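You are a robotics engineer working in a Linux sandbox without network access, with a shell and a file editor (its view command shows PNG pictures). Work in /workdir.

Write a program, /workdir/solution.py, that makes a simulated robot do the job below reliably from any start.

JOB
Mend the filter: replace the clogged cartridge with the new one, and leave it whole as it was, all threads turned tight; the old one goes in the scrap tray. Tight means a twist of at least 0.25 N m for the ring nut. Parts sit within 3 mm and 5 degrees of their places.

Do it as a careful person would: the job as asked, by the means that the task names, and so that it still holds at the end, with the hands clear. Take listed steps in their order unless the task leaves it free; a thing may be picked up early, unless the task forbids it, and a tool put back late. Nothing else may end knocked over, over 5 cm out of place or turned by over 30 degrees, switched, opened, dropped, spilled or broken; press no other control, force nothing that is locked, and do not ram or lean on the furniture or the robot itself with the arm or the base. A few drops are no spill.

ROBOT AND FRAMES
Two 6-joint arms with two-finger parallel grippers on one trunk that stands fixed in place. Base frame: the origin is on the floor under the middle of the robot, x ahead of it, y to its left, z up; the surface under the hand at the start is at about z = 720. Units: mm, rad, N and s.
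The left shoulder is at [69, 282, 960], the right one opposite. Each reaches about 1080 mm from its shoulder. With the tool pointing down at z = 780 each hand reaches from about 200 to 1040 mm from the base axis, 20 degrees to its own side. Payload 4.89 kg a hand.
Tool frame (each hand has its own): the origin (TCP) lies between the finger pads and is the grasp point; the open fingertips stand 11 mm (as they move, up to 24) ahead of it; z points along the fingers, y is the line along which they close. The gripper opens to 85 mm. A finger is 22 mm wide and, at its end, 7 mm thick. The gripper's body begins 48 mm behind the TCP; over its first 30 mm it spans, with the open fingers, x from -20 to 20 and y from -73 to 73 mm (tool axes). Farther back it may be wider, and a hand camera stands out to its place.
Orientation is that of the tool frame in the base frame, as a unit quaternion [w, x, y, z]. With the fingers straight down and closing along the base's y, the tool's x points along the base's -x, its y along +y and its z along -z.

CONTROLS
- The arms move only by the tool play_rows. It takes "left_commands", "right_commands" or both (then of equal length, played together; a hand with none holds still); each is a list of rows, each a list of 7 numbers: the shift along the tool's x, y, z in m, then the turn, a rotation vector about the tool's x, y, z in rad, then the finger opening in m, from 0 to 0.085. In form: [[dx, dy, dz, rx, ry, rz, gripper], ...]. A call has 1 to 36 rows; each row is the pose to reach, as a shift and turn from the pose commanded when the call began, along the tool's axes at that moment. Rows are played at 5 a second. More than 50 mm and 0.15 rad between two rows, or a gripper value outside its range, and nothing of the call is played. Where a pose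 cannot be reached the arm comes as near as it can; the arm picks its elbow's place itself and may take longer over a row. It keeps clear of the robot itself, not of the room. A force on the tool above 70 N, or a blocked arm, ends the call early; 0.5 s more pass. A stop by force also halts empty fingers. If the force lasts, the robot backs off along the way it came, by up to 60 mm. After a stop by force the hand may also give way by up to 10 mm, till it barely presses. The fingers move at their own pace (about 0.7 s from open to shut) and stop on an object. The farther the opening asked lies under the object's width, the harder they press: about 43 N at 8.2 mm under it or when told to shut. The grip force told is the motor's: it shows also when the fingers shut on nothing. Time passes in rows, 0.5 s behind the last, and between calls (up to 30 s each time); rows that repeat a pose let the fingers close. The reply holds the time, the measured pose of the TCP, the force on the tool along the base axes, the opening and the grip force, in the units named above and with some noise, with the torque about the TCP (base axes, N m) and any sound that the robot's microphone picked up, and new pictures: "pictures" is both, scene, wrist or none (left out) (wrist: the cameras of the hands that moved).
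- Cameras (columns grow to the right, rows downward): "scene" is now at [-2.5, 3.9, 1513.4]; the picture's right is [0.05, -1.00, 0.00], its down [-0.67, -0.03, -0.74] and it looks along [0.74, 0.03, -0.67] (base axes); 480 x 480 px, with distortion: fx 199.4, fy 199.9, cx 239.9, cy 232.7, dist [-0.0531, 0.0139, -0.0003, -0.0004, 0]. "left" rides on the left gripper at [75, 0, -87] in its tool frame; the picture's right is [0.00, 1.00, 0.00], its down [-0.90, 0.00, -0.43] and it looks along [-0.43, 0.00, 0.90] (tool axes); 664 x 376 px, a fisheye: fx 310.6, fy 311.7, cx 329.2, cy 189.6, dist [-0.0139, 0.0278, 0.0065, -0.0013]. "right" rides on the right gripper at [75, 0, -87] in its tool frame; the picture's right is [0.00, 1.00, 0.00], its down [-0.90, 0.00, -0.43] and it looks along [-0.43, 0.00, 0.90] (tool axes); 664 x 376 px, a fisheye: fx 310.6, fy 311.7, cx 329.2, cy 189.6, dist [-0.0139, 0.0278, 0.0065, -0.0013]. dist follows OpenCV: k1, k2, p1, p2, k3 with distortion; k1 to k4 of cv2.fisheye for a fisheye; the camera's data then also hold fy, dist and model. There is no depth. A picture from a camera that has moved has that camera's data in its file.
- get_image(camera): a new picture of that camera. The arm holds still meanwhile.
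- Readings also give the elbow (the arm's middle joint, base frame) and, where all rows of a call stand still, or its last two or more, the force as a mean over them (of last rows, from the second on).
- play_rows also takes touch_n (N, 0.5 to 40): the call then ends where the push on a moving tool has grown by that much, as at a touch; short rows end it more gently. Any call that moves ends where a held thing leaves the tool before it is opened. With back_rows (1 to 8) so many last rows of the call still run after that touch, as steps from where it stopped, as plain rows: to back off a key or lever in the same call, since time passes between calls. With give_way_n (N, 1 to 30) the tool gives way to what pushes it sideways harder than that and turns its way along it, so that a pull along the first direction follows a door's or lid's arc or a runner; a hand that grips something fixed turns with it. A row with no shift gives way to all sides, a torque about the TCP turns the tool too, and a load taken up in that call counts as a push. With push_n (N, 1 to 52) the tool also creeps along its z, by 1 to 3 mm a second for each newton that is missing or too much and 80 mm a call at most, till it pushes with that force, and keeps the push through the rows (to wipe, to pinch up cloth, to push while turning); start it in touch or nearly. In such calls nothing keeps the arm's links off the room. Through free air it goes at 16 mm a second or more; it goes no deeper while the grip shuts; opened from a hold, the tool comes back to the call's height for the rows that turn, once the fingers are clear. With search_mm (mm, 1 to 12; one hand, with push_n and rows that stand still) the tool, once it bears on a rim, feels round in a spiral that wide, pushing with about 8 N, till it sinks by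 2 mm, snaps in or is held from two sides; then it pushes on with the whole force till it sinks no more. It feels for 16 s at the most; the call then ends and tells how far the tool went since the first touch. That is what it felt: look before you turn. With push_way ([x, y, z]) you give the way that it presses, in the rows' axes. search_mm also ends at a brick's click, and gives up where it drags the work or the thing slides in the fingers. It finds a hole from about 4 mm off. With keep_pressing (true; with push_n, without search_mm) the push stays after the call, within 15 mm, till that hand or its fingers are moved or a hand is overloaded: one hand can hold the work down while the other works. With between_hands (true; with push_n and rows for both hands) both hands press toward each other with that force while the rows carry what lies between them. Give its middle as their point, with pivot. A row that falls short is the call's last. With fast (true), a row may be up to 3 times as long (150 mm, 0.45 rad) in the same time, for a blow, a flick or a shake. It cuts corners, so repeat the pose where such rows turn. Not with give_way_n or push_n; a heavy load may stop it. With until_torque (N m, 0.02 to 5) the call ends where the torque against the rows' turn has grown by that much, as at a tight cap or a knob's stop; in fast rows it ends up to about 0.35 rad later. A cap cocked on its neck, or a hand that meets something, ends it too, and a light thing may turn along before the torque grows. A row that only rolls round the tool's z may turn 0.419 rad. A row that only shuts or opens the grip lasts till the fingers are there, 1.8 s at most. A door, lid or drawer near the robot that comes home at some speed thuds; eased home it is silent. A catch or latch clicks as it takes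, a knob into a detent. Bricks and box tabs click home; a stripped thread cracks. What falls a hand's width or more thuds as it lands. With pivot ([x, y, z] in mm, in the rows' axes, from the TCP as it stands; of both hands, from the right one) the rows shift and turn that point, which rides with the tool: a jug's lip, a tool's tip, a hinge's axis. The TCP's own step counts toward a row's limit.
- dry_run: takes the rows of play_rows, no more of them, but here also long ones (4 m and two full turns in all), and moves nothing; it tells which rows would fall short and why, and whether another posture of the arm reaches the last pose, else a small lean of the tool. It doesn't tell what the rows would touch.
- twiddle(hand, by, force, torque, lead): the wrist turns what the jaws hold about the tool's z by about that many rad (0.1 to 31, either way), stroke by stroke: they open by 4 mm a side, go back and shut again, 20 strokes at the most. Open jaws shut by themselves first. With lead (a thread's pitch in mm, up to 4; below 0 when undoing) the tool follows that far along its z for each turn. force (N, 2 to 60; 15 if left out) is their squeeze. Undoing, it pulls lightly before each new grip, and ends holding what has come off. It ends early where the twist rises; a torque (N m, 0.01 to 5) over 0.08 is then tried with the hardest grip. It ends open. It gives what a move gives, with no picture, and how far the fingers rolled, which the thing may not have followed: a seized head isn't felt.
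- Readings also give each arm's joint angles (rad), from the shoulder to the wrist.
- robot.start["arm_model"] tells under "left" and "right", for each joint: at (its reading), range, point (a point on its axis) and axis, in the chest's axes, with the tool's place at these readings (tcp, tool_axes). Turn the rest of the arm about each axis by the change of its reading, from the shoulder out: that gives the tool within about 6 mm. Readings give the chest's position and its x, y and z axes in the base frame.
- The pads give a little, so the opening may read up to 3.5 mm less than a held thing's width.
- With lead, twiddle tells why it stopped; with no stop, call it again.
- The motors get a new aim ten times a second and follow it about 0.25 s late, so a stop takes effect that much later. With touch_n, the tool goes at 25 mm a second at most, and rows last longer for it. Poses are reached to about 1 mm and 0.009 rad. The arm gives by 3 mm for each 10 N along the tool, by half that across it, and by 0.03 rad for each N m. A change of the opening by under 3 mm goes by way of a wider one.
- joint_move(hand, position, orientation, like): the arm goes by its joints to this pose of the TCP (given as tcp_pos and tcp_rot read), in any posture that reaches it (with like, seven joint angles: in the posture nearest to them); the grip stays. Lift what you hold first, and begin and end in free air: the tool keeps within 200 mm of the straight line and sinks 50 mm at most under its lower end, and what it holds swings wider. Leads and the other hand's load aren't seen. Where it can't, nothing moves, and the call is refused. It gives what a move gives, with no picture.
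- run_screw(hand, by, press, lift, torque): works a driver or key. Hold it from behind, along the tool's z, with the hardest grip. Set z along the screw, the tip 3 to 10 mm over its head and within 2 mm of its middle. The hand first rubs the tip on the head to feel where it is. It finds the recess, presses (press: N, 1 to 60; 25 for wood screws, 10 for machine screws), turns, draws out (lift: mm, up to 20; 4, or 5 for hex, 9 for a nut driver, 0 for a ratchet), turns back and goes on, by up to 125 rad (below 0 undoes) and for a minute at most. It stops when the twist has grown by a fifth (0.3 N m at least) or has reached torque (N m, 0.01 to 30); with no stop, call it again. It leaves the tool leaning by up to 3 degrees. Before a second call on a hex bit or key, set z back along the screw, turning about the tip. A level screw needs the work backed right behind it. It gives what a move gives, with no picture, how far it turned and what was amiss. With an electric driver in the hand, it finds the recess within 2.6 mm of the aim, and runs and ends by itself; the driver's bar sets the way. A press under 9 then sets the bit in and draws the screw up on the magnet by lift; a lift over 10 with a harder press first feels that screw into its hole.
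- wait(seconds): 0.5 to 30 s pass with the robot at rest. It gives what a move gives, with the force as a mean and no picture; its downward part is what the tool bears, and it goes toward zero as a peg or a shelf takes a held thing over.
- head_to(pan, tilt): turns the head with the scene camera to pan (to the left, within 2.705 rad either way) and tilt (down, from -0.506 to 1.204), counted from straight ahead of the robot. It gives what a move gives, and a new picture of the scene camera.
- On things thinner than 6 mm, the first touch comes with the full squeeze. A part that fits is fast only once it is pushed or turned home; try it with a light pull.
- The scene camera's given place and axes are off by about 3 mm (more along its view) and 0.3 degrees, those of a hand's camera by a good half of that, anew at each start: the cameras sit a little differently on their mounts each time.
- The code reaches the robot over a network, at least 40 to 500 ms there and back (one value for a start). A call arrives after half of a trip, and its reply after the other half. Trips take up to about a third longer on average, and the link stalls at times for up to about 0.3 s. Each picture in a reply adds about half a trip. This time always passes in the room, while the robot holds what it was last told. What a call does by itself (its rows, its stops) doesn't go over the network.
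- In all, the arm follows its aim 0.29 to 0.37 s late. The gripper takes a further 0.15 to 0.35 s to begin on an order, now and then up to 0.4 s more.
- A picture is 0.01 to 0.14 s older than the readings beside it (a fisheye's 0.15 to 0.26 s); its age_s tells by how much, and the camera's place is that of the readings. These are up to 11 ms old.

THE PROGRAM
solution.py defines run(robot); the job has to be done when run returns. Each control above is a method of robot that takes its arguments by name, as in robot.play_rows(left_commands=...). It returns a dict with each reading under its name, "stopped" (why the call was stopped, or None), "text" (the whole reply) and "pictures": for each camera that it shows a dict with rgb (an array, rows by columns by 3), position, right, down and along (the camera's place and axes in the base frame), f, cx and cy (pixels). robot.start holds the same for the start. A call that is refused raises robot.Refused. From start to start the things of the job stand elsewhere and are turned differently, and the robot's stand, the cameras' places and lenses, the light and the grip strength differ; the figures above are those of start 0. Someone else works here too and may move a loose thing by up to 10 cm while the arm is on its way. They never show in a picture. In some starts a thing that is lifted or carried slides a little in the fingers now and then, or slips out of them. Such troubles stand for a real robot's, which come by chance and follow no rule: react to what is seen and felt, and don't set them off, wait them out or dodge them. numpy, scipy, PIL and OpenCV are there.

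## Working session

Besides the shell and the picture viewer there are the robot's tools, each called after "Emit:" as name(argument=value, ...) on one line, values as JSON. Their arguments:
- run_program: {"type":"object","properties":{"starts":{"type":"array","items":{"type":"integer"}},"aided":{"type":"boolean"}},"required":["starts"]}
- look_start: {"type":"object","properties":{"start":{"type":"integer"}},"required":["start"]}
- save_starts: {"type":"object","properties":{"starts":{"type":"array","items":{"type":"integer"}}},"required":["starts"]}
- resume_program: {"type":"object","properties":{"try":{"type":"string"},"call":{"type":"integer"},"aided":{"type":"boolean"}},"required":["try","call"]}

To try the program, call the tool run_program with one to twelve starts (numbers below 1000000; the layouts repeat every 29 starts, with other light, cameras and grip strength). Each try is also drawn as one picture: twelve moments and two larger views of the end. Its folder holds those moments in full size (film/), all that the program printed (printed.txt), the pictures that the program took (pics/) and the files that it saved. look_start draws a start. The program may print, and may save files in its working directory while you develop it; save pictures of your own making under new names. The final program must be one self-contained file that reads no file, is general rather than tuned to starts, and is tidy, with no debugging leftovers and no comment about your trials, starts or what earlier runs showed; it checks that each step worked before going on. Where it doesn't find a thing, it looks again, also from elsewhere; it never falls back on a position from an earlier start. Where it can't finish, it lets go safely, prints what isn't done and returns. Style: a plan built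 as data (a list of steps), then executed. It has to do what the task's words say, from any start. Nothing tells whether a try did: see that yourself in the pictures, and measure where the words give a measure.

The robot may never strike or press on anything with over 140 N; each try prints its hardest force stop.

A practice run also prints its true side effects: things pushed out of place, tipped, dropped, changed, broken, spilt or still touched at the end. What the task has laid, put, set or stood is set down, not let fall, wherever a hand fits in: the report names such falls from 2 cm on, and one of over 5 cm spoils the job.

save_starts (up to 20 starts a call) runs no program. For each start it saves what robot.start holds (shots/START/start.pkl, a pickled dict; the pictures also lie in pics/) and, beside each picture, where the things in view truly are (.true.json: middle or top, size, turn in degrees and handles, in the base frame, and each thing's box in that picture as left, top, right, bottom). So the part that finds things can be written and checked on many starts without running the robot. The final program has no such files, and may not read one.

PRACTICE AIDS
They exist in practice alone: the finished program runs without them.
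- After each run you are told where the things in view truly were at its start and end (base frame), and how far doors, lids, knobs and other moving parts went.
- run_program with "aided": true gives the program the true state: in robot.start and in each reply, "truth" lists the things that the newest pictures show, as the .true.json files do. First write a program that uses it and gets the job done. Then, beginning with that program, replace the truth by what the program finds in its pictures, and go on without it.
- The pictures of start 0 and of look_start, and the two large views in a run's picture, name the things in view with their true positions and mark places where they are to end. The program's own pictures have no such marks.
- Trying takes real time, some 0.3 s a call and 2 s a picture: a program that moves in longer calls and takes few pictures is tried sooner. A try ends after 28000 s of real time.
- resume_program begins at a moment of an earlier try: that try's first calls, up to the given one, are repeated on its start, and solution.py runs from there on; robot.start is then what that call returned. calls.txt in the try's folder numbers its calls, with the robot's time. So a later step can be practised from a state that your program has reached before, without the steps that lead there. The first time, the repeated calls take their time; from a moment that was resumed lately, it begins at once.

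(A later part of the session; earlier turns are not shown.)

```bash
cd /workdir; ls; ls runs | tail -30; wc -l dev/new.py dev/sol.py; cat dev/new.py
```

```text
dev
m.png
m2.png
pics
runs
shots
solution.py
start0
tab.py
020_start226
020_start227
020_start228
020_start229
020_start230
020_start231
021_start118
022_start120
023_start121
024_start122
025_start126
026_start129
027_start120
028_start122
029_start120
030_start126
031_start121
032_start121
033_start122
034_start129
035_start300
035_start301
035_start302
035_start303
035_start304
035_start305
035_start306
035_start307
035_start308
035_start309
  795 dev/new.py
  744 dev/sol.py
 1539 total
"""Mend the filter: open it, swap the clogged cartridge for the new one, and close it tight.

Things are found by fitting cylinders to pictures of the hand cameras; the filter's axis and
the seat of each part are then felt. Lengths are in mm, angles in rad, places in the base frame.
"""
from itertools import product
from typing import Callable, NamedTuple

import cv2
import numpy as np
from scipy.spatial.transform import Rotation

# Heights of the work
TABLE = 720.0
TRAY_FLOOR = TABLE + 4
SOCKET = TABLE + 46  # foot of a cartridge that is home
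SEAT = TABLE + 50  # foot of the dome on the filter
NUT_DOWN = TABLE + 49.5  # middle of the nut, screwed down
LOW_PASS, HIGH_PASS = TABLE + 105, TABLE + 158  # a load's foot clears the bench, or the filter too

# The ring nut: the dome bars a grip from above, so the hand turns it aslant, stroke by stroke
THREAD = 19.0  # turn from the thread's start to the seat
LEAD = 2.5 / (2 * np.pi)
NUT_SLANT = np.radians(52)
STROKE_LOW, STROKE_HIGH = 0.35, 1.45
NUT_OPEN, NUT_FIRM, NUT_HARD = 70, 49, 44
TIGHT = 0.55  # N m, a good twice what is asked

# The hands
FINGERTIP = 24.0  # ahead of the TCP, fingers shut
TRAVEL_Z = TABLE + 175
SURVEY_Z = TABLE + 240
REST = (430, 430, TABLE + 280)  # y counts toward the hand's own side, as in VIEWPOINTS
VIEWPOINTS = [(610, 160), (470, 300), (620, 380), (470, 60), (620, -60), (470, -200), (350, 300), (350, 0)]
BENCH_LOW, BENCH_HIGH = np.array([280, -540]), np.array([740, 540])
CLEAR = 160.0  # what stands this far from the filter is out of the hands' way
DOWNWARD = (0.0, 0.0, 0.0)
TRIES = 7

UP = np.array([0.0, 0.0, 1.0])
TOOL_DOWN = np.diag([-1.0, 1.0, -1.0])


class Setback(Exception):
    """A step did not work out this time."""


def check(holds, trouble):
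    if not holds:
        raise Setback(trouble)


# ---------------------------------------------------------------- geometry


def at(xy, z):
    xy = np.asarray(xy, float)[..., :2]
    return np.concatenate([xy, np.full_like(xy[..., :1], z)], axis=-1)


def unit(v):
    return v / (np.linalg.norm(v, axis=-1, keepdims=True) + 1e-9)


def apart(a, b):
    """Distance as seen from above."""
    return np.linalg.norm(np.asarray(a)[..., :2] - np.asarray(b)[..., :2], axis=-1)


def grid(middle, half, step):
    return np.stack(np.meshgrid(*(np.arange(m - h, m + h + 1, step) for m, h in zip(middle, half))), axis=-1)


def on_bench(places):
    return np.all((places[..., :2] > BENCH_LOW) & (places[..., :2] < BENCH_HIGH), axis=-1)


def tool_axes(angles):
    """Axes of a downward tool that is given a heading, a forward slant and a sideways lean."""
    heading, slant, lean = angles
    return Rotation.from_euler("ZYX", [heading, -slant, lean]).as_matrix() @ TOOL_DOWN


def axis_of(pose):
    """A pose is x, y, z of a cylinder's middle, then the heading and the rise of its axis."""
    heading, rise = pose[..., 3], pose[..., 4]
    return np.stack([np.cos(rise) * np.cos(heading), np.cos(rise) * np.sin(heading), np.sin(rise)], axis=-1)


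def nearest_ahead(heading):
    """The heading or its opposite, whichever points away from the robot."""
    return (heading + np.pi / 2) % np.pi - np.pi / 2


def stands(pose):
    return pose[4] > 1


# ---------------------------------------------------------------- seeing
# A colour is (warmth, redness, lightness): logarithms, counted from those of the table.


def ramp(value, zero, one):
    return np.clip((value - zero) / (one - zero), 0.0, 1.0)


def is_blue(c):
    return ramp(c[..., 0], -0.5, -1.0)


def is_grey(c):
    return ramp(c[..., 0], -0.03, -0.06) * ramp(c[..., 0], -0.21, -0.17) * ramp(c[..., 2], -1.2, -0.9)


def is_brown(c):
    return ramp(c[..., 0], 0.05, 0.15) * ramp(c[..., 1], 0.6, 0.4) * ramp(c[..., 2], -0.4, -0.7)


def is_red(c):
    return c[..., 1] > 0.45


def is_table(c):
    return (np.abs(c[..., 0]) < 0.07) & (np.abs(c[..., 2]) < 0.7)


def any_edge(inner, outer):
    return np.tanh(np.linalg.norm((inner - outer) / [0.1, 0.3, 0.35], axis=-1))


def blue_edge(inner, outer):
    return 1.5 * (is_blue(inner) - is_blue(outer))


class Part(NamedTuple):
    name: str
    radius: float  # of the cylinder by which the part is known
    length: float
    skin: Callable  # how well a colour suits that cylinder
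    edge: Callable  # how well two colours suit the sides of its outline
    rests: list  # (z, heading, rise) in which it may be found
    width: float  # where it is gripped
    height: float
    middle: float  # of the cylinder, above the foot of the part as it is carried


SPIGOT, BODY = 12.0, 57.0
STANDING = [(z + SPIGOT + BODY / 2, 0, np.pi / 2) for z in (TABLE, TABLE + 8, TABLE + 16)]
IN_SOCKET = [(z + SPIGOT + BODY / 2, 0, np.pi / 2) for z in (SOCKET, SOCKET + 8)]
LYING = [(z + 14, k * np.pi / 12, 0) for z in (TABLE, TABLE + 9) for k in range(12)]
NUT_RESTS = [(z, 0, np.pi / 2) for z in (TABLE + 9.5, NUT_DOWN, NUT_DOWN + 8, NUT_DOWN + 16)]
NUT_RESTS += [(TABLE + 27.5, k * np.pi / 8, rise) for rise in (-0.1, -0.6) for k in range(16)]
DOME = Part("dome with its ring nut", 27.3, 16.0, is_blue, blue_edge, NUT_RESTS, 40.5, 84.0, 1.5)
NUT = DOME._replace(width=2 * DOME.radius)
NEW = Part("new cartridge", 14.0, BODY, is_grey, any_edge, STANDING + IN_SOCKET + LYING, 28.0, SPIGOT + BODY, SPIGOT + BODY / 2)
OLD = NEW._replace(name="clogged cartridge", skin=is_brown)
LIKELY, SURE = 0.45, 0.55


def rim(angles, end):
    return [([np.cos(a), np.sin(a), end], [-np.sin(a), np.cos(a), 0]) for a in angles]


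# Points on a unit cylinder whose end +z and side -y face the camera
OUTLINE, TANGENTS = np.array(
    rim(np.linspace(0, 2 * np.pi, 16, endpoint=False), 1)
    + rim(np.linspace(1.1 * np.pi, 1.9 * np.pi, 7), -1)
    + [([side, 0, h], [0, 0, side]) for side in (-1, 1) for h in np.linspace(-0.85, 0.85, 6)]
).transpose(1, 0, 2)
SKIN = np.array([[np.sin(a), -np.cos(a), h] for a in (-0.7, 0, 0.7) for h in (-0.6, -0.2, 0.2, 0.6)])


class View:
    """A picture of a hand's fisheye camera."""

    def __init__(self, picture, correction):
        self.eye = np.array(picture["position"]) + correction
        self.axes = np.array([picture[k] for k in ("right", "down", "along")])
        self.focal = np.array([picture["f"], picture["fy"]])
        self.middle = np.array([picture["cx"], picture["cy"]])
        self.bend = [*picture["dist"][::-1], 1.0]
        r, g, b = cv2.split(np.log(cv2.GaussianBlur(picture["rgb"].astype(np.float32), (0, 0), 0.8) + 8))
        self.rows, self.columns = r.shape
        colours = cv2.merge([r - b, r - g, (r + g + b) / 3])
        upper = colours[: self.rows // 2, self.columns // 6 : -self.columns // 6].reshape(-1, 3)
        counts, bins = np.histogram(upper[:, 0], np.arange(-0.5, 1.0, 0.02))
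        commonest = bins[np.convolve(counts, np.ones(3), "same").argmax()] + 0.01
        self.colours = colours - np.median(upper[np.abs(upper[:, 0] - commonest) < 0.05], axis=0)

    def project(self, points):
        q = (points - self.eye) @ self.axes.T
        off = np.hypot(q[..., 0], q[..., 1]) + 1e-9
        angle = np.arctan2(off, q[..., 2])
        return q[..., :2] * (angle * np.polyval(self.bend, angle**2) / off)[..., None] * self.focal + self.middle

    def shows(self, points):
        """Whether points lie well inside the picture and clear of the fingers."""
        column, row = np.moveaxis(self.project(points), -1, 0)
        return (np.abs(column / self.columns - 0.5) < 0.42) & (row > 5) & (row < 0.62 * self.rows)

    def sample(self, points):
        """Colours at a two-dimensional array of points."""
        pixels = self.project(points).astype(np.float32)
        return cv2.remap(self.colours, pixels, None, cv2.INTER_LINEAR, borderValue=(0, 0, -3))

    def likeness(self, part, poses, reach):
        """How well the part in each pose explains the picture, its outline judged within reach."""
        middles, axes = poses[:, :3], axis_of(poses)
        sight = middles - self.eye
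        axes = np.where((axes * sight).sum(axis=1, keepdims=True) > 0, -axes, axes)
        side = unit(np.cross(sight, axes))
        frames = np.stack([side * part.radius, np.cross(axes, side) * part.radius, axes * part.length / 2], axis=1)
        scores = part.skin(self.sample(middles[:, None] + SKIN @ frames)).mean(axis=1)
        keep = scores > 0.4
        if keep.any():
            points = middles[keep, None] + OUTLINE @ frames[keep]
            outward = reach * unit(np.cross(points - self.eye, TANGENTS @ frames[keep]))
            scores[keep] *= part.edge(self.sample(points - outward), self.sample(points + outward)).mean(axis=1)
        return scores * keep


def best_of(part, poses, views, reach):
    scores = np.mean([view.likeness(part, poses, reach) for view in views], axis=0)
    return scores.max(), poses[scores.argmax()]


def refine(part, pose, views):
    """Climb to the best pose nearby; a lying cartridge's axis is made to point away from its red O-ring."""
    turns = (0,) if stands(pose) else (-0.04, 0, 0.04)
    shifts = np.array(list(product((-1, 0, 1), (-1, 0, 1), (-1, 0, 1), turns, turns if part is DOME else (0,))))
    for size, reach in ((3, 2.5), (2, 2), (2, 2), (1, 1.5), (1, 1.2), (0.5, 1.2), (0.5, 1.2), (0.25, 1.2)):
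        score, pose = best_of(part, pose + size * shifts, views, reach)
    if part is NEW and not stands(pose):
        along = np.outer((-1, 1), BODY / 2 + np.arange(2, SPIGOT))[..., None]
        spigots = pose[:3] + 7 * UP + along * axis_of(pose)
        behind, ahead = np.max([view.sample(spigots)[..., 1].max(axis=1) for view in views], axis=0)
        pose[3] = (pose[3] + np.pi * (ahead > behind) + np.pi) % (2 * np.pi) - np.pi
        score *= 0.5 + 0.5 * ramp(abs(ahead - behind), 0.03, 0.08)
    return score, pose


def fit(part, views, middle, half, socket):
    """The part's likeliest pose, in a stretch of the bench or in the filter's socket, with its score."""
    bench = grid(middle, half, 4).reshape(-1, 2)
    bench = bench[on_bench(bench)]
    guesses = []
    for rest in part.rests:
        places = grid(socket, (4, 4), 4).reshape(-1, 2) if rest in IN_SOCKET else bench
        poses = np.hstack([places, np.tile(rest, (len(places), 1))])
        poses = poses[np.all([view.shows(poses[:, :3]) for view in views], axis=0)]
        if len(poses):
            guesses.append(best_of(part, poses, views, 3))
    guesses.sort(key=lambda guess: -guess[0])
    return max((refine(part, pose, views) for _, pose in guesses[:6]), key=lambda f: f[0], default=(0, None))


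def lip_score(view, nut):
    """How far inward the near face of a toppled nut is blue; only its face toward the dome's top has a lip."""
    nut = refine(DOME, nut, [view])[1]
    axis = axis_of(nut) * np.sign(axis_of(nut) @ (view.eye - nut[:3]))
    side, around = unit(np.cross(axis, UP)), np.linspace(-1.8, 1.8, 25)
    arc = np.outer(np.sin(around), side) + np.outer(np.cos(around), np.cross(side, axis))
    return is_blue(view.sample(nut[:3] + DOME.length / 2 * axis + np.array([21.5 * arc, 22.5 * arc]))).mean()


def floor_plan(view, z, test):
    """Places under the camera, 4 mm apart, and a mask of those whose colour passes the test."""
    places = grid(view.eye[:2] + (60, 0), (170, 280), 4)
    points = at(places, z)
    return places, (test(view.sample(points)) & view.shows(points)).astype(np.uint8)


def room_in(mask):
    return 4 * cv2.distanceTransform(np.pad(mask, 1), cv2.DIST_L2, 5)[1:-1, 1:-1]


def tray_in(view):
    """Middle of the red patch that is wide enough to be the tray, or None."""
    places, red = floor_plan(view, TABLE + 15, is_red)
    for contour in cv2.findContours(red, cv2.RETR_EXTERNAL, cv2.CHAIN_APPROX_SIMPLE)[0]:
        patch = cv2.fillConvexPoly(np.zeros_like(red), cv2.convexHull(contour), 1)
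        if room_in(patch).max() > 36 and red[patch > 0].mean() > 0.5:
            return places[patch > 0].mean(axis=0)
    return None


# ---------------------------------------------------------------- moving


class Load(NamedTuple):
    part: Part
    foot: np.ndarray  # lower end of its axis, in the tool's frame
    axis: np.ndarray


class Arm:
    def __init__(self, robot, side):
        self.robot, self.side = robot, side
        self.own_side = 1 if side == "left" else -1
        self.camera_error = np.zeros(3)  # in the tool's frame
        self.load = None
        self.read(robot.start, 0.0)
        self.grip = min(self.opening, 85.0)

    def read(self, reply, near_heading):
        self.position, self.force, self.moment, quaternion, self.opening = (
            np.array(reply[f"{self.side}_{name}"]) for name in ("tcp_pos", "force", "moment", "tcp_rot", "opening")
        )
        self.axes = Rotation.from_quat(np.roll(quaternion, -1)).as_matrix()
        heading, pitch, lean = Rotation.from_matrix(self.axes @ TOOL_DOWN).as_euler("ZYX")
        heading += 2 * np.pi * np.round((near_heading - heading) / (2 * np.pi))
        self.angles = np.array([heading, -pitch, lean])

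    def commanded(self):
        """Where the arm is aiming: the measured place, less what it gives under a force."""
        if np.linalg.norm(self.force) < 2.5:
            return self.position
        return self.position - self.axes @ ([0.15, 0.15, 0.3] * (self.axes.T @ self.force))

    def move(self, *stops, grip=None, step=40.0, turn=0.13, hold=1, look=False, **guard):
        """Set the grip, then pass through (place, angles) stops. Tells whether a guard ended the move."""
        poses = [np.r_[self.commanded(), self.angles]]
        origin, axes = poses[0][:3], self.axes
        for place, angles in stops:
            start, change = poses[-1], np.r_[place, angles] - poses[-1]
            count = int(max(np.linalg.norm(change[:3]) / step, np.linalg.norm(change[3:]) / turn)) + 1
            poses += [start + change * (k + 1) / count for k in range(count)]
        poses += [poses[-1]] * (hold + look)
        if grip is None or grip == self.grip:
            del poses[0]
        else:
            self.grip = grip
        stopped = None
        while poses and not stopped:
            batch, poses = poses[:22], poses[22:]
            rows = [
                [*(pose[:3] - origin) @ axes / 1000, *Rotation.from_matrix(axes.T @ tool_axes(pose[3:])).as_rotvec(), self.grip / 1000]
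                for pose in batch
            ]
            extra = {"pictures": "wrist"} if look and not poses else {}
            self.reply = self.robot.play_rows(**{f"{self.side}_commands": np.array(rows).tolist()}, **guard, **extra)
< truncated lines 385-512 >
...aces[..., :2] - self.axis
        behind = -offset @ [np.cos(headings), np.sin(headings)]
        beside = np.abs(offset @ [-np.sin(headings), np.cos(headings)])
        return np.any((behind > -30) & (behind < 220) & (beside < 62 + 0.6 * np.clip(behind, 0, 50)), axis=-1)

    # Taking and putting

    def take(self, arm, part, pose, angles, along, ahead, gap):
        """Grip the part so far along from its foot, its axis so far ahead of the TCP, and lift it."""
        axis = axis_of(pose)
        if part is DOME and stands(pose):
            foot = at(pose, SEAT if apart(pose, self.axis) < 10 else TABLE)
        else:
            foot = pose[:3] - part.middle * axis
        if not stands(pose) and pose[2] < TABLE + part.radius + 4:
            foot[2] = TABLE + part.radius
        place = foot + along * axis - ahead * tool_axes(angles)[:, 2]
        arm.travel(place + 55 * UP, angles, grip=part.width + gap, look=True)
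        nearby = pose + np.array(list(product((-3, 0, 3), (-3, 0, 3), (0,), (0,), (0,))))
        check(best_of(part, nearby, [arm.view()], 3)[0] > 0.3, f"the {part.name} is no longer where it was")
        arm.settle(place + 55 * UP, angles)
        arm.move((place, angles), touch_n=6)
        check(arm.position[2] < place[2] + 6, f"the fingers met something beside the {part.name}")
        arm.move(grip=part.width - 10)
        check(abs(arm.opening - part.width) < 3.5, f"the fingers missed the {part.name}")
        between_pads = np.array([1, 0, 1])
        arm.load = Load(part, (foot - arm.position) @ arm.axes * between_pads, axis @ arm.axes * between_pads)
        arm.shift(24, step=6, look=True)
        if stands(pose) and arm.load_sank():
            arm.move((place, angles), touch_n=3)
            arm.release()
            raise Setback(f"the {part.name} slid in the fingers")

    def take_dome(self):
        pose = self.find(self.right, DOME)
        if not stands(pose):
            self.stand_dome()
            pose = self.find(self.right, DOME)
            check(stands(pose), "the dome did not stay upright")
        self.take(self.right, DOME, pose, DOWNWARD, 60, 0, 30)

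    def find_toppled_dome(self):
        """The pose of its nut, with the axis pointing to the dome's top, as a look at each end tells."""
        arm = self.right
        pose, lips = self.find(arm, DOME), []
        for end in (pose[3], pose[3] + np.pi):
            heading = np.clip((end - 0.3) % (2 * np.pi) + 0.3 - np.pi, -2.3, 2.9)
            view = arm.look_from(pose[:2] - 55 * np.array([np.cos(heading), np.sin(heading)]), TABLE + 150, (heading, 0.7, 0))
            lips.append(lip_score(view, pose))
        check(abs(lips[0] - lips[1]) > 0.1, "the dome's two ends look alike")
        if lips[0] < lips[1]:
            pose[3:] = pose[3] + np.pi, -pose[4]
        pose[4] = min(pose[4], 0)
        return pose

    def stand_dome(self):
        """Hang a toppled dome head down in its nut so that the nut slides home, lay it straight, and stand it up."""
        arm = self.right
        spot = self.free_spot(arm)
        pose = self.find_toppled_dome()
        self.take(arm, NUT, pose, (nearest_ahead(pose[3]), 0, 0), NUT.middle, 8, 22)
        self.carry(arm, spot, HIGH_PASS, DOWNWARD)
        arm.move((arm.position, (0, 1.0 * np.sign(arm.load.axis[0]), 0)), hold=4)
        self.put_aside(arm, spot)
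        pose = self.find(arm, DOME)
        pose[2:] = TABLE + DOME.radius, nearest_ahead(pose[3]), -0.12
        check(abs(pose[3]) < 0.5, "the dome rolled askew")
        self.take(arm, DOME, pose, (pose[3], -np.pi / 4, 0), 56, 10, 20)
        self.put_down(arm, spot, TABLE, (0, np.pi / 4 - pose[4], 0))

    def take_standing(self, arm, pose):
        """From above; next to the dome, with the gripper's flat side toward it."""
        toward = self.axis - pose[:2]
        crowded = self.headroom == HIGH_PASS and apart(pose, self.axis) < 105
        self.take(arm, NEW, pose, (np.arctan2(toward[1], toward[0]) if crowded else 0.0, 0, 0), 52, 0, 24)

    def take_lying(self, arm, part, pose):
        """From above, by the nearer half, leaning away from whatever stands at the back of the bench."""
        heading = nearest_ahead(pose[3])
        lean = -0.25 * np.sin(heading)
        self.take(arm, part, pose, (heading, 0, lean), 40 - 9 * np.tanh(5 * np.cos(pose[3])), 16, 15)

    def carry(self, arm, xy, floor, angles):
        """Bring the load over xy, its lowest point at the height of the floor."""
        level = max(arm.placing(xy, self.headroom, a)[2] for a in (angles, arm.angles))
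        self.last_seen[arm.load.part.name] = xy
        arm.travel(arm.placing(xy, floor, angles), angles, level)

    def put_down(self, arm, xy, floor, angles):
        self.carry(arm, xy, floor + 34, angles)
        check(arm.shift(-75, touch_n=3), f"the {arm.load.part.name} found no rest")
        arm.release()

    def put_aside(self, arm, spot):
        """Set the load on the table: upright if it is held so, else lying with its cap away from the robot."""
        x, _, z = arm.load.axis
        if abs(x) < 0.3:
            angles = DOWNWARD
        else:
            slant = np.clip(-np.sign(x) * np.arcsin(z), -np.pi / 4, np.pi / 4)
            angles = (0.0 if x < 0 else -np.pi * arm.own_side, slant, 0.0)
        self.put_down(arm, spot, TABLE, angles)

    def insert(self, arm, floor, angles, force):
        """Push the upright load onto the filter, let go, and feel by its top whether it is home."""
        part, place = arm.load.part, arm.placing(self.axis, floor, angles)
        self.carry(arm, self.axis, self.headroom, angles)
        for height in (55, 17):
            arm.settle(at(place, arm.position[2]), angles)
            if arm.position[2] > place[2] + height:
                arm.move((place + height * UP, angles), touch_n=4)
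        arm.settle(at(place, arm.position[2]), angles)
        arm.move(hold=2, push_n=force, search_mm=5, push_way=(-UP @ arm.axes).tolist())
        check(arm.position[2] < place[2] + 9, f"the {part.name} did not go in")
        arm.release()
        home = floor + part.height + FINGERTIP
        arm.travel(at(self.axis, home + 16), DOWNWARD, grip=3)
        arm.settle(at(self.axis, home + 16), DOWNWARD)
        arm.move((at(self.axis, home - 6), DOWNWARD), touch_n=3)
        arm.move(push_n=force, hold=6)
        proud = arm.position[2] - home
        arm.shift(30, touch_n=20)
        check(abs(proud) < 2.5, f"the {part.name} is not home")

    def let_go(self):
        """After a setback: set down what is held, open the fingers and lift the hands clear."""
        for arm in (self.left, self.right):
            if arm.load:
                arm.shift(max(0, arm.placing(self.axis, self.headroom, arm.angles)[2] - arm.position[2]), step=20)
                self.put_aside(arm, self.free_spot(arm))
            elif arm.position[2] < TRAVEL_Z - 5:
                arm.move((at(arm.position, TRAVEL_Z), arm.angles), grip=min(max(arm.grip, arm.opening + 15), 85), step=20)

    # Turning the nut

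    def at_nut(self, heading, turned):
        angles = (heading, NUT_SLANT, 0.0)
        height = NUT_DOWN + 3.5 + LEAD * (THREAD - np.clip(turned, 0, THREAD))
        return at(self.axis, height) - 10 * tool_axes(angles)[:, 2], angles

    def reach_nut(self):
        arm = self.use(self.right)
        place, angles = self.at_nut(STROKE_HIGH, self.turned)
        arm.travel(at(place, TRAVEL_Z), angles, grip=NUT_OPEN + 8)
        arm.settle(at(place, TRAVEL_Z), angles)
        arm.move((place + 30 * UP, angles), step=20)
        check(not arm.move((place, angles), touch_n=8), "the fingers met something beside the nut")

    def leave_nut(self):
        self.right.move((at(self.right.position, TRAVEL_Z), self.right.angles), grip=NUT_OPEN, step=20)

    def stroke(self, end, grip, turn=0.12, **guard):
        """Swing the hand round the filter's axis; with the fingers shut, the nut goes along and is followed."""
        arm, start = self.right, self.right.angles[0]
        follows = grip < NUT_OPEN
        headings = np.linspace(start, end, int(abs(end - start) / turn) + 2)[1:]
        stopped = arm.move(*(self.at_nut(h, self.turned + follows * (start - h)) for h in headings), grip=grip, **guard)
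        if follows:
            check(abs(arm.opening - 2 * DOME.radius) < 4, "the fingers missed the nut")
            self.turned += start - arm.angles[0]
        return stopped

    def feel_axis(self):
        """Each grip centres the hand on the nut; two of them fix its axis, and by that the cameras' errors."""
        arm, ways, offsets = self.right, [], []
        for heading in (STROKE_HIGH, STROKE_LOW):
            self.stroke(heading, NUT_OPEN)
            arm.move(grip=NUT_FIRM)
            check(abs(arm.opening - 2 * DOME.radius) < 4, "the fingers missed the nut")
            ways.append(arm.axes[:2, 1])
            offsets.append(arm.axes[:2, 1] @ arm.position[:2])
        self.axis = np.linalg.solve(ways, offsets)
        for hand, seen in self.sightings.items():
            hand.camera_error = TOOL_DOWN @ np.clip(at(self.axis, NUT_DOWN) - seen, -6, 6)

    def nut_is_free(self):
        arm, z = self.right, self.right.position[2]
        arm.shift(4.5)
        free = arm.position[2] - z > 2.5 and arm.force[2] > -3
        if not free:
            arm.shift(-4.5)
        return free

    def nut_is_tight(self):
        """Turn on in small steps with the hardest grip until the nut bears the twist or the pads slip."""
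        arm, twists = self.right, [0.0] * 5
        self.stroke(STROKE_HIGH - 0.2, NUT_OPEN)
        arm.move(grip=NUT_HARD)
        borne = 0.0
        while borne < TIGHT and arm.angles[0] > STROKE_HIGH - 0.75:
            self.stroke(arm.angles[0] - 0.022, NUT_HARD)
            twists.append(arm.moment[2] + np.cross((arm.position - at(self.axis, 0)) / 1000, arm.force)[2])
            borne = max(borne, np.mean(twists[-5:]))
        return borne > 0.75 * TIGHT

    # The steps

    def find_filter(self):
        for arm in (self.right, self.left):
            self.sightings[arm] = self.find(self.use(arm), DOME)[:3]
        check(apart(*self.sightings.values()) < 12, "the two cameras disagree about the filter")
        self.axis = np.mean(list(self.sightings.values()), axis=0)[:2]
        self.last_seen[OLD.name] = self.axis

    def make_room(self):
        arm = self.use(self.left)
        if self.in_sweep(self.find(arm, NEW)):
            spot = self.free_spot(arm)
            pose = self.find(arm, NEW)
            if stands(pose):
                self.take_standing(arm, pose)
            else:
                self.take_lying(arm, NEW, pose)
            self.put_aside(arm, spot)
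            check(not self.in_sweep(self.find(arm, NEW)), "the new cartridge is still in the way")

    def undo_nut(self):
        self.reach_nut()
        self.feel_axis()
        while self.turned > 0.5 or not self.nut_is_free():
            check(self.turned > -2 * THREAD, "the nut does not come off its thread")
            self.stroke(STROKE_LOW, NUT_OPEN)
            self.stroke(STROKE_HIGH, NUT_HARD)
        self.turned = 0.0
        self.leave_nut()

    def remove_dome(self):
        arm = self.use(self.right)
        if apart(self.last_seen[DOME.name], self.axis) < CLEAR:
            spot = self.free_spot(arm)
            self.take_dome()
            self.put_aside(arm, spot)
        check(apart(self.find(arm, DOME), self.axis) >= CLEAR, "the dome is not clear of the filter")
        self.headroom = LOW_PASS

    def scrap_old_cartridge(self):
        arm = self.use(self.right)
        pose = self.find(arm, OLD)
        if apart(pose, self.tray) > 62:
            if stands(pose):
                self.take(arm, OLD, pose, (0, NUT_SLANT, 0), 47, 14, 24)
            else:
                self.take_lying(arm, OLD, pose)
            self.find_tray()
            self.put_down(arm, self.tray, TRAY_FLOOR, (0, -0.5 if stands(pose) else 0, 0))
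            pose = self.find(arm, OLD)
        self.find_tray()
        check(apart(pose, self.tray) <= 62, "the clogged cartridge is not in the tray")

    def fit_new_cartridge(self):
        arm = self.use(self.left)
        pose = self.find(arm, NEW)
        if not stands(pose):
            spot = self.free_spot(arm)
            self.take_lying(arm, NEW, self.find(arm, NEW))
            self.put_aside(arm, spot)
            pose = self.find(arm, NEW)
        if stands(pose):
            self.take_standing(arm, pose)
            self.insert(arm, SOCKET, DOWNWARD, 22)
        else:
            check(abs(pose[3]) < 0.5, "the new cartridge rolled askew")
            self.take(arm, NEW, pose, (pose[3], -np.pi / 4, 0), 45, 18, 20)
            self.insert(arm, SOCKET, (0, np.pi / 4, 0), 22)

    def refit_dome(self):
        self.headroom = HIGH_PASS
        self.use(self.right)
        self.take_dome()
        self.insert(self.right, SEAT, DOWNWARD, 12)

    def tighten_nut(self):
        self.reach_nut()
        while True:
            check(self.turned < 2 * THREAD, "the nut turns without getting tight")
            self.stroke(STROKE_HIGH, NUT_OPEN)
            turn = 0.12 if self.turned < THREAD - 2.5 else 0.06
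            resisted = self.stroke(STROKE_LOW, NUT_FIRM, turn, until_torque=TIGHT / 2)
            if (resisted or self.turned > THREAD + 1) and self.nut_is_tight():
                break
        self.leave_nut()
        if self.turned < THREAD - 3:
            self.undo_nut()
            self.refit_dome()
            raise Setback("the nut bound before it was down")

    def clear_hands(self):
        self.left.rest()
        self.right.rest()


PLAN = [
    ("find the filter", Job.find_filter),
    ("find the new cartridge and see that it is out of the way", Job.make_room),
    ("find the scrap tray", Job.find_tray),
    ("undo the ring nut", Job.undo_nut),
    ("stand the dome and the nut aside", Job.remove_dome),
    ("lay the clogged cartridge in the scrap tray", Job.scrap_old_cartridge),
    ("push the new cartridge home", Job.fit_new_cartridge),
    ("put the dome and the nut back", Job.refit_dome),
    ("turn the ring nut tight", Job.tighten_nut),
    ("take the hands clear", Job.clear_hands),
]


def attempt(robot, job, name, action):
    """Carry out an action, letting go and beginning it anew after a setback. Tells whether it worked."""
    for count in range(TRIES):
        try:
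            if count:
                job.let_go()
            action(job)
            return True
        except (Setback, robot.Refused) as trouble:
            print(f"{name}: {trouble}")
    return False


def run(robot):
    job = Job(robot)
    for index, (name, action) in enumerate(PLAN):
        if not attempt(robot, job, name, action):
            if attempt(robot, job, "let go", Job.let_go):
                attempt(robot, job, *PLAN[-1])
            print("Not done:", "; ".join(name for name, _ in PLAN[index:]))
            return
    print("The filter is mended.")
```

```bash
cd /workdir; sed -n 275,440p dev/new.py
```

```text
def tray_in(view):
    """Middle of the red patch that is wide enough to be the tray, or None."""
    places, red = floor_plan(view, TABLE + 15, is_red)
    for contour in cv2.findContours(red, cv2.RETR_EXTERNAL, cv2.CHAIN_APPROX_SIMPLE)[0]:
        patch = cv2.fillConvexPoly(np.zeros_like(red), cv2.convexHull(contour), 1)
        if room_in(patch).max() > 36 and red[patch > 0].mean() > 0.5:
            return places[patch > 0].mean(axis=0)
    return None


# ---------------------------------------------------------------- moving


class Load(NamedTuple):
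    part: Part
    foot: np.ndarray  # lower end of its axis, in the tool's frame
    axis: np.ndarray


class Arm:
    def __init__(self, robot, side):
        self.robot, self.side = robot, side
        self.own_side = 1 if side == "left" else -1
        self.camera_error = np.zeros(3)  # in the tool's frame
        self.load = None
        self.read(robot.start, 0.0)
        self.grip = min(self.opening, 85.0)

    def read(self, reply, near_heading):
        self.position, self.force, self.moment, quaternion, self.opening = (
            np.array(reply[f"{self.side}_{name}"]) for name in ("tcp_pos", "force", "moment", "tcp_rot", "opening")
        )
        self.axes = Rotation.from_quat(np.roll(quaternion, -1)).as_matrix()
        heading, pitch, lean = Rotation.from_matrix(self.axes @ TOOL_DOWN).as_euler("ZYX")
        heading += 2 * np.pi * np.round((near_heading - heading) / (2 * np.pi))
        self.angles = np.array([heading, -pitch, lean])

    def commanded(self):
        """Where the arm is aiming: the measured place, less what it gives under a force."""
        if np.linalg.norm(self.force) < 2.5:
            return self.position
        return self.position - self.axes @ ([0.15, 0.15, 0.3] * (self.axes.T @ self.force))

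    def move(self, *stops, grip=None, step=40.0, turn=0.13, hold=1, look=False, **guard):
        """Set the grip, then pass through (place, angles) stops. Tells whether a guard ended the move."""
        poses = [np.r_[self.commanded(), self.angles]]
        origin, axes = poses[0][:3], self.axes
        for place, angles in stops:
            start, change = poses[-1], np.r_[place, angles] - poses[-1]
            count = int(max(np.linalg.norm(change[:3]) / step, np.linalg.norm(change[3:]) / turn)) + 1
            poses += [start + change * (k + 1) / count for k in range(count)]
        poses += [poses[-1]] * (hold + look)
        if grip is None or grip == self.grip:
            del poses[0]
        else:
            self.grip = grip
        stopped = None
        while poses and not stopped:
            batch, poses = poses[:22], poses[22:]
            rows = [
                [*(pose[:3] - origin) @ axes / 1000, *Rotation.from_matrix(axes.T @ tool_axes(pose[3:])).as_rotvec(), self.grip / 1000]
                for pose in batch
            ]
            extra = {"pictures": "wrist"} if look and not poses else {}
            self.reply = self.robot.play_rows(**{f"{self.side}_commands": np.array(rows).tolist()}, **guard, **extra)
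            self.read(self.reply, (batch[0][3] + batch[-1][3]) / 2)
            origin, axes, stopped = batch[-1][:3], tool_axes(batch[-1][3:]), self.reply["stopped"]
        if self.load and ("left the tool" in (stopped or "") or self.opening < self.load.part.width - 4):
            name, self.load = self.load.part.name, None
            raise Setback(f"the {name} slipped from the fingers")
        if not guard:
            check(not stopped, f"the {self.side} hand was stopped: {stopped}")
            check(np.linalg.norm(self.position - origin) < 12, f"the {self.side} hand fell short")
        return bool(stopped)

    def shift(self, rise, **options):
        return self.move((self.commanded() + rise * UP, self.angles), **options)

    def travel(self, place, angles, level=TRAVEL_Z, **options):
        """Go up to the level, across, and down to the place."""
        up = (at(self.position, max(self.position[2], level)), self.angles)
        across = (at(place, max(place[2], level)), angles)
        self.move(up, up, across, across, (place, angles), **options)

    def settle(self, place, angles):
        for _ in range(3):
            if apart(self.position, place) > 0.9:
                self.move((place, angles))

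    def view(self):
        return View(self.reply["pictures"][self.side], self.axes @ self.camera_error)

    def look_from(self, xy, z, angles=DOWNWARD):
        self.travel(np.array([min(xy[0], BENCH_HIGH[0] - 55), xy[1], z]), angles, look=True, grip=None if self.load else 85)
        return self.view()

    def viewpoints(self, *first):
        return [*first, *(np.array([x, y * self.own_side]) for x, y in VIEWPOINTS)]

    def rest(self):
        place = np.array(REST) * (1, self.own_side, 1)
        if np.linalg.norm(self.position - place) > 20:
            self.travel(place, DOWNWARD)

    def placing(self, xy, floor, angles):
        """Place of the TCP that has the load's middle over xy and its lowest point on the floor."""
        axes = tool_axes(angles)
        tilt = (axes @ self.load.axis)[:2]
        foot = at(xy[:2] - tilt * self.load.part.height / 2, floor + np.linalg.norm(tilt) * self.load.part.width / 2)
        return foot - axes @ self.load.foot

    def load_sank(self):
        """Whether the latest picture shows an upright load well below where it was gripped."""
        middle = self.position + self.axes @ self.load.foot + self.load.part.middle * UP
        poses = np.array([[*middle - depth * UP, 0, np.pi / 2] for depth in range(-8, 40)])
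        score, pose = best_of(self.load.part, poses, [self.view()], 1.5)
        return score > LIKELY and middle[2] - pose[2] > 12

    def release(self):
        width, self.load = self.load.part.width, None
        self.move(grip=width + 22)
        self.move((at(self.position, TRAVEL_Z), self.angles))


# ---------------------------------------------------------------- the job


class Job:
    def __init__(self, robot):
        self.left, self.right = Arm(robot, "left"), Arm(robot, "right")
        self.last_seen = {}  # part's name -> place
        self.sightings = {}  # arm -> where its camera first saw the nut
        self.axis = None
        self.tray = None
        self.turned = THREAD  # how far the nut is on its thread
        self.headroom = HIGH_PASS  # what is carried passes above this

    # Finding

    def use(self, arm):
        (self.left if arm is self.right else self.right).rest()
        return arm

    def inspect(self, arm, part, near):
        """The part's pose from two close views around a place, or None."""
        for _ in range(3):
            views = [arm.look_from(near[:2] + (-15, side), TRAVEL_Z) for side in (-40, 40)]
            score, pose = fit(part, views, near[:2], (110, 110), self.axis)
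            if score < LIKELY:
                return None
            if apart(pose, near) < 25:
                return pose if score > SURE else None
            near = pose
        return None

    def find(self, arm, part):
        pose = self.inspect(arm, part, self.last_seen[part.name]) if part.name in self.last_seen else None
        for place in arm.viewpoints():
            if pose is None:
                score, guess = fit(part, [arm.look_from(place, SURVEY_Z)], place - (20, 0), (150, 240), self.axis)
                pose = self.inspect(arm, part, guess) if score > LIKELY else None
        check(pose is not None, f"the {part.name} is nowhere to be seen")
        self.last_seen[part.name] = pose[:2]
        return pose
```

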